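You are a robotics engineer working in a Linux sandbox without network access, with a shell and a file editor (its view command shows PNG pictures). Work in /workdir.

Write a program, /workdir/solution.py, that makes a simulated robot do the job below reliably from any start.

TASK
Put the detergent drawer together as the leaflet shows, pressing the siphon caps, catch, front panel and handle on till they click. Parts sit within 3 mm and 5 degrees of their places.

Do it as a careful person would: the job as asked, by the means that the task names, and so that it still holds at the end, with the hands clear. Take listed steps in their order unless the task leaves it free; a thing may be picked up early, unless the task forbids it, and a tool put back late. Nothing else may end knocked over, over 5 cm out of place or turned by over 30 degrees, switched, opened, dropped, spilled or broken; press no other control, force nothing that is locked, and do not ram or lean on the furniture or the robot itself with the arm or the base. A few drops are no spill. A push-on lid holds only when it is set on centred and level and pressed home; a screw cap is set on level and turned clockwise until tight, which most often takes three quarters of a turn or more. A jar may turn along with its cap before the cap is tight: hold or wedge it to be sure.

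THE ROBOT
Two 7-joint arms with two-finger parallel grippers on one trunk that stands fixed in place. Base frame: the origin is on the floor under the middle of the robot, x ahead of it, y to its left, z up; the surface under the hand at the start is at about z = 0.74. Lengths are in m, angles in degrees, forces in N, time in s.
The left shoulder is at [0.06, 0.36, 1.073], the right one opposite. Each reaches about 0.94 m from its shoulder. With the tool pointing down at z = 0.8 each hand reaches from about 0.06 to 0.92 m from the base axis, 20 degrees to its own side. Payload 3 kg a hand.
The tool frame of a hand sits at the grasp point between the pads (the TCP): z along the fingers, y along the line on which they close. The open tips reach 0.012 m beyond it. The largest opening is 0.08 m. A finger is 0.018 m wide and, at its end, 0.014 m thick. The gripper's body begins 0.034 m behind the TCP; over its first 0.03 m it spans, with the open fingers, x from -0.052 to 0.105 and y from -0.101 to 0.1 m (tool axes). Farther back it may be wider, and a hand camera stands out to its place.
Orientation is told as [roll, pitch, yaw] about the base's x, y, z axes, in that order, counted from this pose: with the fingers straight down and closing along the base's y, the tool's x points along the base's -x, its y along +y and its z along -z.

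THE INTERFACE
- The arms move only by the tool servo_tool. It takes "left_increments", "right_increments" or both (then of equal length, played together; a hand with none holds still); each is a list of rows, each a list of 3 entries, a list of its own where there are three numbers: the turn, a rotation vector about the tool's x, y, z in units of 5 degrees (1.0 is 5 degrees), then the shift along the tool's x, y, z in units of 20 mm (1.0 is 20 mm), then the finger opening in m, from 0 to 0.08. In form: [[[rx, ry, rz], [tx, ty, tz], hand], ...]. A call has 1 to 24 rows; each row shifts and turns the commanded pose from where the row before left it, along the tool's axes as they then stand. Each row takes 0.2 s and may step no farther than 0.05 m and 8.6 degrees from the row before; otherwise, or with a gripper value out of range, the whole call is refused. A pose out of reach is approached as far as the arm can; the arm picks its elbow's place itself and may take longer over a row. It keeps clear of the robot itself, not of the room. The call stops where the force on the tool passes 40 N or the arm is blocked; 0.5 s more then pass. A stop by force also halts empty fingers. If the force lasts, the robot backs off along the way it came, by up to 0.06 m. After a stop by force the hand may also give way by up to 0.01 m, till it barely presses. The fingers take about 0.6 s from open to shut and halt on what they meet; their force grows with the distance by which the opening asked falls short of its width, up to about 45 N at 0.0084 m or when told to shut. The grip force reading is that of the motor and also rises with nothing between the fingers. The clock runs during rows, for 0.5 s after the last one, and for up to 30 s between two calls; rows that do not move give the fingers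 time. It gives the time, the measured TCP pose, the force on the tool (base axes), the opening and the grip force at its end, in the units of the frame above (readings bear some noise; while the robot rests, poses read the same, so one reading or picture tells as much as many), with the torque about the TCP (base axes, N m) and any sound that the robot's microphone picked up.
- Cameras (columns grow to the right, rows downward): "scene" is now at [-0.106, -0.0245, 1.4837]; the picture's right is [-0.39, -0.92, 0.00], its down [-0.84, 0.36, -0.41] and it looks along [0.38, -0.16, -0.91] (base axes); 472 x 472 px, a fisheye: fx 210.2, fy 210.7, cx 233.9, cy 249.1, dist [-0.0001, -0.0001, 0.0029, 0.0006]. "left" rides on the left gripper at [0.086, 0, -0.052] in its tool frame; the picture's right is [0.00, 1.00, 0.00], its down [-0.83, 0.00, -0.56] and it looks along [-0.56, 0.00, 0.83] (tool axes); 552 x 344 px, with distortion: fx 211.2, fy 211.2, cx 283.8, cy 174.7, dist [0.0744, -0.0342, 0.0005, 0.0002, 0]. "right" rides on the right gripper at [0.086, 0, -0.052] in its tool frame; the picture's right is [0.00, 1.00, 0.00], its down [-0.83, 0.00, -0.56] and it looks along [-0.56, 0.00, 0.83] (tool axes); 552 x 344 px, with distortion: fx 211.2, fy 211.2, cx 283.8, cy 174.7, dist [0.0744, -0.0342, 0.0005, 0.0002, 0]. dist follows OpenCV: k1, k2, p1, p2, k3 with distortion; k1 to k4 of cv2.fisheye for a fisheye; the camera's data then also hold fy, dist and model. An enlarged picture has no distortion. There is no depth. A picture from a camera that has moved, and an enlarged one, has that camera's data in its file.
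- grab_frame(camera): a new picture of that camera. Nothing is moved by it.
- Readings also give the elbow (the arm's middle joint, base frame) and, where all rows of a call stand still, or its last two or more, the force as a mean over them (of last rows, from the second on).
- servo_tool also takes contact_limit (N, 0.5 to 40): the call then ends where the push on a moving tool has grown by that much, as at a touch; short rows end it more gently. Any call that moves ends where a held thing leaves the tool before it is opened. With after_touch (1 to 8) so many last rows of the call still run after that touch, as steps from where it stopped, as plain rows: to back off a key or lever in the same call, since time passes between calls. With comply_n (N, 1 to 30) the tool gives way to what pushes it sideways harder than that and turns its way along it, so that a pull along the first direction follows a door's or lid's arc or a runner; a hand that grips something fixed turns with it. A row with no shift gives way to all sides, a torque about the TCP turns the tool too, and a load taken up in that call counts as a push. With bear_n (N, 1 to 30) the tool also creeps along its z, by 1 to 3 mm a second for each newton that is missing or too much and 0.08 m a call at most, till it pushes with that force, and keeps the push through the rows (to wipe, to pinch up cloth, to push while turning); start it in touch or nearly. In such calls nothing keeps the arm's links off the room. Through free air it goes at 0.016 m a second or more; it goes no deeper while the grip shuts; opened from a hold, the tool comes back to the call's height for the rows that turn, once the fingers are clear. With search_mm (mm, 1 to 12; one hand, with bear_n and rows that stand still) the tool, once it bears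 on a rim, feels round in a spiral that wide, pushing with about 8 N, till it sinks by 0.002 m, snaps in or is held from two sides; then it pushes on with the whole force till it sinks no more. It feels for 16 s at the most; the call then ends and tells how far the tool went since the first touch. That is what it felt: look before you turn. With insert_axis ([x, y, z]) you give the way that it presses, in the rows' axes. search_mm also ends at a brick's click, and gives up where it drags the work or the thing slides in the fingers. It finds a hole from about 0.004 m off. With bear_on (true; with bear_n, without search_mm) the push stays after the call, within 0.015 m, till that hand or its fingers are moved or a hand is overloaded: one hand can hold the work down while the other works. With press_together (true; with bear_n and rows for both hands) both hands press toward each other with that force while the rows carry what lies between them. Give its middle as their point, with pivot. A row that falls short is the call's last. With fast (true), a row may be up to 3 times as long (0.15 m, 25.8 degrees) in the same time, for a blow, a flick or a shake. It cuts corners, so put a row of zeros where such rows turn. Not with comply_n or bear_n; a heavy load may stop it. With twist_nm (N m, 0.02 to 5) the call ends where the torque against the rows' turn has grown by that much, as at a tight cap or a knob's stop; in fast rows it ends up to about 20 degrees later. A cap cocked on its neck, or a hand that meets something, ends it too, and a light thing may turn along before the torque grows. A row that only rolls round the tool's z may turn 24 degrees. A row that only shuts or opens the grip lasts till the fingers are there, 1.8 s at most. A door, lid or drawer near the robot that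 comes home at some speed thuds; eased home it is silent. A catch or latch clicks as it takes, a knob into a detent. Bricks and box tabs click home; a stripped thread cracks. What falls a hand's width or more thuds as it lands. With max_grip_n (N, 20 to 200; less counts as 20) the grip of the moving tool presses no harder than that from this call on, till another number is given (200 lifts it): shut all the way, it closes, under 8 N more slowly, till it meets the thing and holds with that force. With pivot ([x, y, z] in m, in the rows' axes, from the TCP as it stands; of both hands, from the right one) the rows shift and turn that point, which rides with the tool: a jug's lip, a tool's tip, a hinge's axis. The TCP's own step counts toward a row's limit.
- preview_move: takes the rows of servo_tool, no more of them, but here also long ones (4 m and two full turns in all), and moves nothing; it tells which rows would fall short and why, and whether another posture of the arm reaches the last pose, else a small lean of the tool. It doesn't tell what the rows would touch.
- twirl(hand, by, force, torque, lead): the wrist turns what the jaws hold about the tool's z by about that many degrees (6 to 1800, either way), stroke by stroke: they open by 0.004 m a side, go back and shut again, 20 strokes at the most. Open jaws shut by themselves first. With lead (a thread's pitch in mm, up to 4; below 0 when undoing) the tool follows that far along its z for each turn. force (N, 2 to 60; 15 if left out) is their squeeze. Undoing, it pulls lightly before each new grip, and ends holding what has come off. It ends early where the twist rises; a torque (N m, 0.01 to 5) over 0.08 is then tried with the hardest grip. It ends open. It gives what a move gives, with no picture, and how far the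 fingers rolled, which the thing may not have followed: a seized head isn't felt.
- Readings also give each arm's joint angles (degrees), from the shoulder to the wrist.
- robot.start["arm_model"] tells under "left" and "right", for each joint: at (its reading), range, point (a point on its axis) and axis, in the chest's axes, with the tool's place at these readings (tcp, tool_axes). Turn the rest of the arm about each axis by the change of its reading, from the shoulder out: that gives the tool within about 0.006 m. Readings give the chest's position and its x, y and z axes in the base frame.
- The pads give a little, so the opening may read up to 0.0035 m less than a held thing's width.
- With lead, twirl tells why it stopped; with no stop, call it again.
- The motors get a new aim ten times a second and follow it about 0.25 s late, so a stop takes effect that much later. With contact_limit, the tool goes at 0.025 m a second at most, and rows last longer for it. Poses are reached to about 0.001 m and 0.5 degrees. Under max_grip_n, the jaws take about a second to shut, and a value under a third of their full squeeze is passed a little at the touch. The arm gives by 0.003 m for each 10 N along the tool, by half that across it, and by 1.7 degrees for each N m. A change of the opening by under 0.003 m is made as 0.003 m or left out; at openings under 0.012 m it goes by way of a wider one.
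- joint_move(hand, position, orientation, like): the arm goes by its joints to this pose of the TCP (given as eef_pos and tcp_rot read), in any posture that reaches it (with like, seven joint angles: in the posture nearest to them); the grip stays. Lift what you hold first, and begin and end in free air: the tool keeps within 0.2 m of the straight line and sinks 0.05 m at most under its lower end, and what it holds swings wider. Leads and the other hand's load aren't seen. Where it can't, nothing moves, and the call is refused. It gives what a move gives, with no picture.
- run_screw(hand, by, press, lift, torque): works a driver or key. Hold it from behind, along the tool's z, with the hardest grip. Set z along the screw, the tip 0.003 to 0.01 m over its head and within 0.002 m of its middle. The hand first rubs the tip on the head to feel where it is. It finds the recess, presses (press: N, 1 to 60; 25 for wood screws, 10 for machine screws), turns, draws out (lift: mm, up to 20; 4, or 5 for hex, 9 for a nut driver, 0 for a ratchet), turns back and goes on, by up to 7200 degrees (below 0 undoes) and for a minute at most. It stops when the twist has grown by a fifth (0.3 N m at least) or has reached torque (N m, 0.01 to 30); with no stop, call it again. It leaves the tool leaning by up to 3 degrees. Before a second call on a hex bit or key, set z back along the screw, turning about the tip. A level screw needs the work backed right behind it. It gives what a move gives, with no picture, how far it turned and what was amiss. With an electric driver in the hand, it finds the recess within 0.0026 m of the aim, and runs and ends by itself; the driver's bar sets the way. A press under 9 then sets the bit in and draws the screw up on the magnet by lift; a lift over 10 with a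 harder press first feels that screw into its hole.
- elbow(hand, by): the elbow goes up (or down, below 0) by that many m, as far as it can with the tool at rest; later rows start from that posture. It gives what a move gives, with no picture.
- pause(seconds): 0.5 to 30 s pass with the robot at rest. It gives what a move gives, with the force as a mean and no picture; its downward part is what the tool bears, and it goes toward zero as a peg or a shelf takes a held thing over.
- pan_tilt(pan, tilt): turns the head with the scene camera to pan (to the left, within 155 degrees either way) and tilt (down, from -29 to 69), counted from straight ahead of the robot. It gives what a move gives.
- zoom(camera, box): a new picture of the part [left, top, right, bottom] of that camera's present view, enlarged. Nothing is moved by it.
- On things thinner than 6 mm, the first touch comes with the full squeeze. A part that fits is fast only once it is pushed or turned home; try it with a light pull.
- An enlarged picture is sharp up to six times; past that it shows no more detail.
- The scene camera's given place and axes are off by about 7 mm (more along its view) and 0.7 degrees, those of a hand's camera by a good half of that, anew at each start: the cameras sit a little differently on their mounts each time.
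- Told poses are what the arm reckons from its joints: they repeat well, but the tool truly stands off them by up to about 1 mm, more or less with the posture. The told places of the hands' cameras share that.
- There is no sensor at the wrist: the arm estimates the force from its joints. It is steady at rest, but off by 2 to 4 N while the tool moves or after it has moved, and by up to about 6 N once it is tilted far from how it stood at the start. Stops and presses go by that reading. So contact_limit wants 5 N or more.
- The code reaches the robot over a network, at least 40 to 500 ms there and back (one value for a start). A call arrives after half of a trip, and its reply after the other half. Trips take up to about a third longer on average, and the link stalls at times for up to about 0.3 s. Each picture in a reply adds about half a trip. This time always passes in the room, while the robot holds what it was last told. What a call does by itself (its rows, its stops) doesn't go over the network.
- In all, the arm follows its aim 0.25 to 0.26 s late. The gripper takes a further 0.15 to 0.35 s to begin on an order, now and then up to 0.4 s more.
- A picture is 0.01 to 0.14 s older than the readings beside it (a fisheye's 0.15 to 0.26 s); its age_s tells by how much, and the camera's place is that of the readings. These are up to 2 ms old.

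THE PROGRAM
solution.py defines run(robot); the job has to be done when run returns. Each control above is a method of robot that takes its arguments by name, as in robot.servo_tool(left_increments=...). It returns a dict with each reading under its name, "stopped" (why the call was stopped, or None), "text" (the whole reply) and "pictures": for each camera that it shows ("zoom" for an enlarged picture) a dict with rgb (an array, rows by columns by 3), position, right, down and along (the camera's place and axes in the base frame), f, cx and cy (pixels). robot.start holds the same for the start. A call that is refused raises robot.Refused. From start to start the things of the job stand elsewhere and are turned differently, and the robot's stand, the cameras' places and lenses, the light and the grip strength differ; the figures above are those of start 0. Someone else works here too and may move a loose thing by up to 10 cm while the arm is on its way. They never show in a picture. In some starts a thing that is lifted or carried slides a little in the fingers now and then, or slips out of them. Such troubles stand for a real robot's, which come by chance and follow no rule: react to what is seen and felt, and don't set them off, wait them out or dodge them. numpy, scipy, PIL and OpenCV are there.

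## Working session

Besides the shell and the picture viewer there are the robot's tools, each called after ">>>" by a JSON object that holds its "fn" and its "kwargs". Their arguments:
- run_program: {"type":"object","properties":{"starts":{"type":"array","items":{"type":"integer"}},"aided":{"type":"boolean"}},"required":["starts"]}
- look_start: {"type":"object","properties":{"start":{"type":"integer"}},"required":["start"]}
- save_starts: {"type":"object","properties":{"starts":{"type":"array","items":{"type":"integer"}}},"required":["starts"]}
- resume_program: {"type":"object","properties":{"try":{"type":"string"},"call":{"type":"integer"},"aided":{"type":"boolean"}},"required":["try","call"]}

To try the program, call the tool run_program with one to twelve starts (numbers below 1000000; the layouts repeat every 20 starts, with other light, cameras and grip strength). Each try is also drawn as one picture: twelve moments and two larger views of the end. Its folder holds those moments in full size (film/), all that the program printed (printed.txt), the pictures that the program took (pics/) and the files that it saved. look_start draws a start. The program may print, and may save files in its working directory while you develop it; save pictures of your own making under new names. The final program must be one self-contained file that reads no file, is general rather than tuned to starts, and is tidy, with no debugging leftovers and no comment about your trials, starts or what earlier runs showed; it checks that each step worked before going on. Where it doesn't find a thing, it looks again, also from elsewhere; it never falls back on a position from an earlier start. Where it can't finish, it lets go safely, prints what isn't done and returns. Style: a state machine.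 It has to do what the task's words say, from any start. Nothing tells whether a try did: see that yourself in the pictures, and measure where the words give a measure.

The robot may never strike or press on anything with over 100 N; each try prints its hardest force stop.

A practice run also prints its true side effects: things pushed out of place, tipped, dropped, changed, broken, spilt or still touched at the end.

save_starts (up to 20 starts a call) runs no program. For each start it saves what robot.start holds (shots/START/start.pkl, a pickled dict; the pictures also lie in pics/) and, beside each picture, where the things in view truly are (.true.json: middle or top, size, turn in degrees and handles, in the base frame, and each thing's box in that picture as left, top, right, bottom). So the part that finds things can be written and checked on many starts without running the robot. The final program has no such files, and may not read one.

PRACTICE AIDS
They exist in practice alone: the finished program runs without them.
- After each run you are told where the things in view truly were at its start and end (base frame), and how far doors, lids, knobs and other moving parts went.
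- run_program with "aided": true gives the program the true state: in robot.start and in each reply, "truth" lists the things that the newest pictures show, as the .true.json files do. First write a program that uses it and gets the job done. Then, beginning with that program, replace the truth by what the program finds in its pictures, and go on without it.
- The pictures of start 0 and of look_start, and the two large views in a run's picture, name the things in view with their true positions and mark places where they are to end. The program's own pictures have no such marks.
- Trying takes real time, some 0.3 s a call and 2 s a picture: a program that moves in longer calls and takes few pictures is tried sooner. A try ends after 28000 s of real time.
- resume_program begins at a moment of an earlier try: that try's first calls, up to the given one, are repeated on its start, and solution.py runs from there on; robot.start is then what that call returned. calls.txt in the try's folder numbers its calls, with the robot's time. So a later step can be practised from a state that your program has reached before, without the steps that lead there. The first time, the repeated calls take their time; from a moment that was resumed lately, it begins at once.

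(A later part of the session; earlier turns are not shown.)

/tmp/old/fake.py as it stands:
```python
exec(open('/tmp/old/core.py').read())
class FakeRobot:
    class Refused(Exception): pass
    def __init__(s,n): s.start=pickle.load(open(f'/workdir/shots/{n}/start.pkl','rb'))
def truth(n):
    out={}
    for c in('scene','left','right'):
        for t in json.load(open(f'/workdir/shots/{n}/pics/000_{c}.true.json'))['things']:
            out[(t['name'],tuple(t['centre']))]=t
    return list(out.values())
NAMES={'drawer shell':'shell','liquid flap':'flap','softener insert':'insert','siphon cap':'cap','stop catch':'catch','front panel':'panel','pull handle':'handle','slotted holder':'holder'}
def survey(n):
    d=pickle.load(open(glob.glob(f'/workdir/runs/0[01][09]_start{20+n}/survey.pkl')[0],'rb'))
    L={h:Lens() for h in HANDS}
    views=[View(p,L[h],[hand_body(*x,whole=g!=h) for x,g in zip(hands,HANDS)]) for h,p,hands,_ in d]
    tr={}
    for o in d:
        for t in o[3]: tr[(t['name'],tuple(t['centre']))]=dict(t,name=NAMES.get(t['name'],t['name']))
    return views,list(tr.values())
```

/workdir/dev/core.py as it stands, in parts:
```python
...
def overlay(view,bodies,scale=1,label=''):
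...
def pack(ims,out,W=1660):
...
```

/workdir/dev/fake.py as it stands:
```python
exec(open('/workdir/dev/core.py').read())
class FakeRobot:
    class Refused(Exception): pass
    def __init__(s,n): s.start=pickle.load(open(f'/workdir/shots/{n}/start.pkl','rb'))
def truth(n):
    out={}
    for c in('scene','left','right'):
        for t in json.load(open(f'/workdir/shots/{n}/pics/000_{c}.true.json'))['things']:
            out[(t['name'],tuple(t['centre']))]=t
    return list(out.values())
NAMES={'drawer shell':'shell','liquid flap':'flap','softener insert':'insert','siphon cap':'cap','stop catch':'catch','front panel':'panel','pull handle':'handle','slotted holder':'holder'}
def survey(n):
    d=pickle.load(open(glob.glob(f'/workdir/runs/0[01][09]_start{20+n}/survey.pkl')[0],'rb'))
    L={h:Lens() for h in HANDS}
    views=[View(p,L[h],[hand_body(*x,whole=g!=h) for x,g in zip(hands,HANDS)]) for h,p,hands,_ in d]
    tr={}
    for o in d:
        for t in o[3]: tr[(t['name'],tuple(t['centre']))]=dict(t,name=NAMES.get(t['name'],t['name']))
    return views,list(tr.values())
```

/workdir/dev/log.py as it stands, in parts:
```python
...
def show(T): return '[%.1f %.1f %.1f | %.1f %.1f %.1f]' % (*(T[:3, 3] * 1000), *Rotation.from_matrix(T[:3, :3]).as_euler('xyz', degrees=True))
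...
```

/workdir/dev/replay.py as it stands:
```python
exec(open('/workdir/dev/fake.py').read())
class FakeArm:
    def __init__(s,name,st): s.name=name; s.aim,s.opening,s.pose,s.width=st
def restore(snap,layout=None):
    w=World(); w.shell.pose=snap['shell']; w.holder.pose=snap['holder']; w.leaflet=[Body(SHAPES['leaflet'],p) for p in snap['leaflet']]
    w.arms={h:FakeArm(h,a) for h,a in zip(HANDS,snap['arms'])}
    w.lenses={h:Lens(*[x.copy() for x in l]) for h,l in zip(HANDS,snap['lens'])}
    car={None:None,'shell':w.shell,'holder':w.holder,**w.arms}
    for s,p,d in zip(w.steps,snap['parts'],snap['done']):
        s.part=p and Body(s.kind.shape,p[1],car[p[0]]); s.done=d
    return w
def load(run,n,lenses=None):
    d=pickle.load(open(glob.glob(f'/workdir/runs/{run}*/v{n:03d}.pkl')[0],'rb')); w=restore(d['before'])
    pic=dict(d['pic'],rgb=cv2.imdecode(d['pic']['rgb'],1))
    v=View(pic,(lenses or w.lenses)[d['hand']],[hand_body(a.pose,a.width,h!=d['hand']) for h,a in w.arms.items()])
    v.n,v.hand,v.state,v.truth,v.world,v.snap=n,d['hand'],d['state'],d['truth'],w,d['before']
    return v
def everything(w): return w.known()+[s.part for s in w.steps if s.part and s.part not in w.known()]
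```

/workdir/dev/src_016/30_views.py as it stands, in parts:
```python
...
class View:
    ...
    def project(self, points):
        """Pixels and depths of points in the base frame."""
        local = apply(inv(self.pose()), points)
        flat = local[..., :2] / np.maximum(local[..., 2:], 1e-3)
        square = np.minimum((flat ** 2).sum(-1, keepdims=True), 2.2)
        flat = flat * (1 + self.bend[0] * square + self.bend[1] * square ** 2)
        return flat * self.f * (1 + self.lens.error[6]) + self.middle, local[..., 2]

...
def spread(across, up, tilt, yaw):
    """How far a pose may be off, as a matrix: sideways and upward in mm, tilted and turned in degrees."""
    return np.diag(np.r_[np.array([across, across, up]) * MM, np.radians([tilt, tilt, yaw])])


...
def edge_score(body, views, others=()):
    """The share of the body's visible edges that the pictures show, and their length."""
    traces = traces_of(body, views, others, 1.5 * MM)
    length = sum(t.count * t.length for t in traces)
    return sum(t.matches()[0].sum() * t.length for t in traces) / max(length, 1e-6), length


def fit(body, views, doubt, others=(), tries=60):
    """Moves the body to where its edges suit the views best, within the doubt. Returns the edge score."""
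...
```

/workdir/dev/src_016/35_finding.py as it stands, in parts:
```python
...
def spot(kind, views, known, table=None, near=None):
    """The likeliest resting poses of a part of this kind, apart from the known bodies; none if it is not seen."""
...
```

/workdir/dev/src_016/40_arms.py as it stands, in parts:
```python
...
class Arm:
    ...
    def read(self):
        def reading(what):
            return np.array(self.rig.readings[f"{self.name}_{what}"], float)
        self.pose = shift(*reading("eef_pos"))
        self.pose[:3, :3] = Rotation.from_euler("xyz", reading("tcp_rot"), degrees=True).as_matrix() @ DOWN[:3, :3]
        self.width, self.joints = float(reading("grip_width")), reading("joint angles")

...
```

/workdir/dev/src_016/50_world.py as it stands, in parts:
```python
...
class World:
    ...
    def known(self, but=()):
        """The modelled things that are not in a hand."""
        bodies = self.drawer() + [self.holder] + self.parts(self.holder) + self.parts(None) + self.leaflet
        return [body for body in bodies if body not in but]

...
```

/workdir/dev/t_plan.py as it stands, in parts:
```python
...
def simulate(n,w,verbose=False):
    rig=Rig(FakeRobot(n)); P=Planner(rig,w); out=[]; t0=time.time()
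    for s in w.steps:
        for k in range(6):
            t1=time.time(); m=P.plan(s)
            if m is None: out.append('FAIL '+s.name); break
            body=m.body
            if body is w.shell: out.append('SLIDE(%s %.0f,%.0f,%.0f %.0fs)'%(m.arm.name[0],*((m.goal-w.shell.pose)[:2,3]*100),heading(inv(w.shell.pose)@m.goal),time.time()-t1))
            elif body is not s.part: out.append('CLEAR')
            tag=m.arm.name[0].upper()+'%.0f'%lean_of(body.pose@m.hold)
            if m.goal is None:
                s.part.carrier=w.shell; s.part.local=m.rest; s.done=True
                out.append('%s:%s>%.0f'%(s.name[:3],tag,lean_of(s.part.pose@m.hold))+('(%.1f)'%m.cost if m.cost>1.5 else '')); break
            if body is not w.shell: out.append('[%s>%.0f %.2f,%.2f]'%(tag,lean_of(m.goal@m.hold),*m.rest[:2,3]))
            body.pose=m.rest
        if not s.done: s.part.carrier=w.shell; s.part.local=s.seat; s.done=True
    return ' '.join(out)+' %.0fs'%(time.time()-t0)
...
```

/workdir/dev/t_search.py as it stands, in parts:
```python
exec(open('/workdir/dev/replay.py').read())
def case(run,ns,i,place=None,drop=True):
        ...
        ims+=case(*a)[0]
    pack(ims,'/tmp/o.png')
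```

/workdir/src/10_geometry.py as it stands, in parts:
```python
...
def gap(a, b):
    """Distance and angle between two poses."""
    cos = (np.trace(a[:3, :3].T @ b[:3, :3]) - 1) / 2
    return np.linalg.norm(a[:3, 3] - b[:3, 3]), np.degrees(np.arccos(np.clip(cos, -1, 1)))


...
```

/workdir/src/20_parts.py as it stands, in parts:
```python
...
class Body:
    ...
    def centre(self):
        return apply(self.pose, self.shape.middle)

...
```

```bash
cd /workdir && python3 dev/summ.py 016; grep -A14 "^APPROACH catch" runs/016_start69/log.txt | head -60 | cut -c1-200
```

```text
016_start60 END t241 calls 96 views 31 cpu 48 real 274 
    | long c0: SURVEY(c0) Lok | flap c39:Lok | short c61:p<L>aglc DROPPED(c70)  SURVEY(c70)  GIVEUP(c94) 
016_start64 END t467 calls 241 views 56 cpu 23 real 470 
    | long c0: SURVEY(c0) Lok | flap c41:Lok | short c61:Lok | cap c82:p<R>ap<R>ap<R>aglcDRokRok | insert c147:Rok | catch c165:Rok | panel c188:p<L>aglcAIoU* | handle c215:Rok | None c238:p FIN(c238) 
016_start65 END t260 calls 114 views 35 cpu 58 real 290 
    | long c0: SURVEY(c0) Rok | flap c53:Lok | short c75:p<R>aglc DROPPED(c84)  SURVEY(c84)  GIVEUP(c111) 
016_start67 END t494 calls 266 views 62 cpu 25 real 519 
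    | long c0: SURVEY(c0) Lok | flap c42:Lok | short c62:Lok | cap c83:p<L>aglcDp<L>aglcDLokRok | insert c152:Rok | catch c173:Rok | panel c196:p<L>aglcAIcAIcAIoU* | handle c242:Rok | None c263:p FIN(c263) 
016_start68 END t595 calls 302 views 78 cpu 26 real 588 
    | long c0: SURVEY(c0) Rok | flap c39:Rok | short c60:Rok | cap c81:p<R>aglcDp<R>aglcDp<R>aRokRok | insert c156:Rok | catch c179:p<R>aglcDRok | panel c215:p<R>aglcAIcAIcAIcAIcAIcAIcAIcAIcAI GIVEUP(c299) [thud]
016_start69 END t512 calls 220 views 57 cpu 32 real 484 
    | long c0: SURVEY(c0) Lok | flap c42:Lok | short c62:Rok | cap c85:p<R>aglcDRokp<R>aglcDp<R>aglcD DROPPED(c143)  SURVEY(c143) Rok | insert c174:Rok | catch c199:p<R>ap<R>ap<R>ap<R>ap<R>ap<R>ap<R>ap<R>ap<R>a GIVEUP(c218) 
016_start70 END t462 calls 268 views 76 cpu 24 real 498 
    | long c0: SURVEY(c0) Lok | flap c41:Lok | short c61:Lok | cap c83:p<R>aglcDRokRok | insert c141:p<R>aglcAIcAIok | catch c169:Rok | panel c192:p<L>aglcAIcAIcAIcAIcAIcAIcAIcAIcAI GIVEUP(c266) 
016_start71 END t251 calls 116 views 33 cpu 46 real 283 
    | long c0: SURVEY(c0) Lok | flap c43:p<R>ag SLIDE(c50) Lok | short c77:p<L>agl DROPPED(c83)  SURVEY(c83)  GIVEUP(c113) 
016_start72 END t156 calls 55 views 21 cpu 47 real 169 
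    | long c0: SURVEY(c0) p<L>aglc DROPPED(c29)  SURVEY(c29)  GIVEUP(c53) 
016_start73 END t452 calls 243 views 57 cpu 24 real 480 
    | long c0: SURVEY(c0) Lok | flap c40:Lok | short c59:p<L>aglcAIcAIok | cap c87:RokRok | insert c133:Lok | catch c155:p<R>aglcDRok | panel c192:p<L>aglcAIoU* | handle c218:Rok | None c240:p FIN(c240) 
APPROACH catch c199 t464 v48
    fit catch [49] 0.63 [-0.1 -0.0 0.1 | 0.0 2.3 -0.0]
    fit catch [49] 0.66 [-0.7 -0.0 0.1 | -0.0 2.4 0.0]
    fit catch [49] 0.44 [-0.3 0.0 0.8 | -0.0 -2.5 0.0]
    fit catch [49] 0.39 [0.8 -1.1 -0.0 | 0.0 0.0 1.5]
    fit catch [49] 0.63 [2.5 -0.0 1.5 | 0.0 -2.6 0.0]
PLAN catch c201 t468 v49
    move right catch [610.0 -418.6 740.7 | 5.0 0.0 0.0] pick [657.7 -507.5 757.4 | -180.0 30.0 -127.6] cost 6.9
APPROACH catch c201 t468 v49
    fit catch [50] 0.67 [0.4 -0.0 -0.9 | -0.0 -2.0 0.0]
    fit catch [50] 0.72 [0.7 0.0 0.3 | 0.0 -2.1 -0.0]
    fit catch [50] 0.46 [0.2 0.0 -0.0 | -0.0 2.3 -0.0]
    fit catch [50] 0.44 [0.2 0.0 -0.3 | 0.0 -1.7 0.0]
    fit catch [50] 0.67 [-0.3 -0.0 -0.9 | -0.0 0.5 0.0]
PLAN catch c203 t472 v50
    move right catch [616.0 -434.3 748.0 | 90.0 0.0 -157.1] pick [669.5 -491.7 754.3 | -180.0 -0.0 -127.1] cost -0.6
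APPROACH catch c203 t472 v50
    fit catch [51] 0.61 [-0.2 -0.0 0.2 | 0.0 2.1 -0.0]
    fit catch [51] 0.62 [-0.5 -0.0 0.0 | -0.0 2.0 0.0]
    fit catch [51] 0.45 [-0.4 0.0 0.6 | -0.0 -2.5 0.0]
    fit catch [51] 0.43 [0.2 0.0 -0.1 | -0.0 2.1 -0.0]
    fit catch [51] 0.61 [0.1 -0.0 -0.9 | 0.0 -0.7 -0.0]
PLAN catch c205 t477 v51
    move right catch [610.0 -418.6 740.7 | 5.0 0.0 -0.0] pick [657.5 -507.4 757.4 | -180.0 30.0 -128.0] cost 6.9
APPROACH catch c205 t477 v51
    fit catch [52] 0.64 [-1.1 -0.0 0.2 | -0.0 2.5 0.0]
    fit catch [52] 0.67 [0.3 0.0 -0.2 | 0.0 -2.3 -0.0]
    fit catch [52] 0.43 [-0.4 0.1 0.5 | 0.0 2.2 -0.0]
    fit catch [52] 0.41 [0.1 0.0 -0.2 | 0.0 -2.2 0.0]
    fit catch [52] 0.64 [-0.4 -0.0 -1.2 | -0.0 0.5 0.0]
PLAN catch c207 t481 v52
    move right catch [616.0 -434.3 748.0 | 90.0 0.0 -157.3] pick [669.5 -491.5 754.3 | -180.0 -0.0 -127.3] cost -0.6
APPROACH catch c207 t481 v52
    fit catch [53] 0.64 [-0.4 -0.0 0.1 | 0.0 2.3 0.0]
    fit catch [53] 0.65 [0.4 -0.0 -0.6 | -0.0 -2.6 -0.0]
    fit catch [53] 0.44 [0.1 0.0 -0.0 | 0.0 2.0 -0.0]
    fit catch [53] 0.43 [-0.1 0.0 0.6 | -0.0 -2.9 0.0]
    fit catch [53] 0.64 [-0.2 -0.0 -1.1 | 0.0 -0.3 0.0]
PLAN catch c209 t485 v53
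    move right catch [610.0 -418.6 740.7 | 5.0 0.0 0.0] pick [657.6 -507.4 757.4 | 180.0 30.0 -127.6] cost 6.9
APPROACH catch c209 t485 v53
    fit catch [54] 0.67 [0.6 -0.0 -0.0 | 0.0 -2.2 0.0]
    fit catch [54] 0.61 [0.6 -0.0 -0.6 | -0.0 -2.1 -0.0]
    fit catch [54] 0.43 [-0.1 0.1 0.2 | -0.0 2.4 -0.0]
    fit catch [54] 0.41 [-0.4 0.1 0.2 | 0.0 -1.7 0.0]
    fit catch [54] 0.61 [-0.1 -0.0 -0.6 | -0.0 0.4 -0.0]
PLAN catch c211 t489 v54
    move right catch [616.0 -434.3 748.0 | 90.0 -0.0 -157.2] pick [669.3 -492.0 754.3 | 180.0 -0.0 -127.2] cost -0.6
APPROACH catch c211 t489 v54
    fit catch [55] 0.65 [-1.3 -0.0 0.1 | -0.0 2.4 0.0]
    fit catch [55] 0.63 [0.5 -0.0 -0.0 | 0.0 -2.4 -0.0]
    fit catch [55] 0.45 [-0.1 0.0 0.5 | -0.0 2.5 -0.0]
    fit catch [55] 0.44 [0.4 0.0 0.9 | 0.0 -2.5 0.0]
    fit catch [55] 0.63 [-0.0 -0.0 -0.4 | 0.0 -0.3 -0.0]
PLAN catch c213 t494 v55
    move right catch [610.0 -418.6 740.7 | 5.0 0.0 0.0] pick [657.7 -507.4 757.4 | -180.0 30.0 -127.6] cost 6.9
APPROACH catch c213 t494 v55
    fit catch [56] 0.63 [0.6 -0.0 -0.7 | -0.0 -2.5 0.0]
    fit catch [56] 0.68 [0.7 -0.0 0.1 | 0.0 -2.5 0.0]
    fit catch [56] 0.46 [1.2 0.1 0.3 | 0.0 -2.7 -0.0]
```

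```bash
cd /workdir && cat > /tmp/a.py <<'E'
exec(open('/workdir/dev/replay.py').read())
ims=[]
for n in (49,50,51):
    v=load('016_start69',n); w=v.world; s=w.steps[6]; others=w.known(but=[s.part])
    print([ (t['centre'],t['yaw'],t['tilt']) for t in v.truth if 'catch' in t['name']])
    ch=[]
    for a,b_,body in spot(s.kind,[v],others,None,s.part.centre()):
        if len(ch)<5 and all(gap(body.pose,c[2].pose)[1]>40 for c in ch): ch.append((a,b_,body))
    for a,b_,b in ch:
        fit(b,[v],spread(3,.2,.1,8),others); sc,L=edge_score(b,[v],others)
        print(n,'%.0f %.2f'%(a,b_),'%.2f %.0f %.0f'%(sc,L*1e3,(sc-.25)*L*1e3),show(b.pose))
        px,d=v.project(b.centre()[None]); im=overlay(v,[b],4); ims.append(cv2.getRectSubPix(im,(260,220),tuple(map(float,px[0]*4))))
pack(ims,'/tmp/o.png',1320)
E
python3 /tmp/a.py
```

```text
[([0.664, -0.497, 0.748], 142.0, 90)]
49 1355 0.72 0.63 217 83 [655.8 -510.0 748.0 | 90.01 0.00 142.34]
49 1348 0.71 0.66 194 79 [672.2 -488.7 748.0 | 89.99 -0.00 -37.60]
49 1338 0.68 0.44 229 44 [675.0 -507.3 748.0 | 90.00 -0.01 -127.46]
49 1323 0.68 0.39 194 27 [660.9 -502.4 740.0 | 0.00 0.00 146.53]
49 1317 0.67 0.40 236 35 [671.5 -511.7 754.0 | 118.46 89.99 -98.82]
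[([0.664, -0.497, 0.748], 142.0, 90)]
50 2003 0.70 0.67 194 81 [672.5 -487.7 748.0 | 89.99 -0.00 -37.01]
50 1997 0.71 0.72 227 107 [656.3 -509.2 748.0 | 90.01 0.00 142.89]
50 1972 0.68 0.46 236 49 [653.8 -489.9 748.0 | 90.00 0.01 52.28]
50 1961 0.67 0.44 240 46 [675.5 -506.4 748.0 | 90.00 -0.01 -126.69]
[([0.664, -0.497, 0.748], 142.0, 90)]
51 1323 0.71 0.61 217 79 [655.6 -509.9 748.0 | 90.01 0.00 142.15]
51 1323 0.70 0.62 179 66 [672.1 -488.7 748.0 | 89.99 -0.00 -37.97]
51 1311 0.66 0.45 233 48 [674.9 -507.2 748.0 | 90.00 -0.01 -127.50]
51 1307 0.67 0.43 233 42 [653.6 -490.7 748.0 | 90.00 0.01 52.06]
51 1290 0.67 0.34 194 17 [661.6 -502.0 740.0 | -0.01 0.00 142.84]
```

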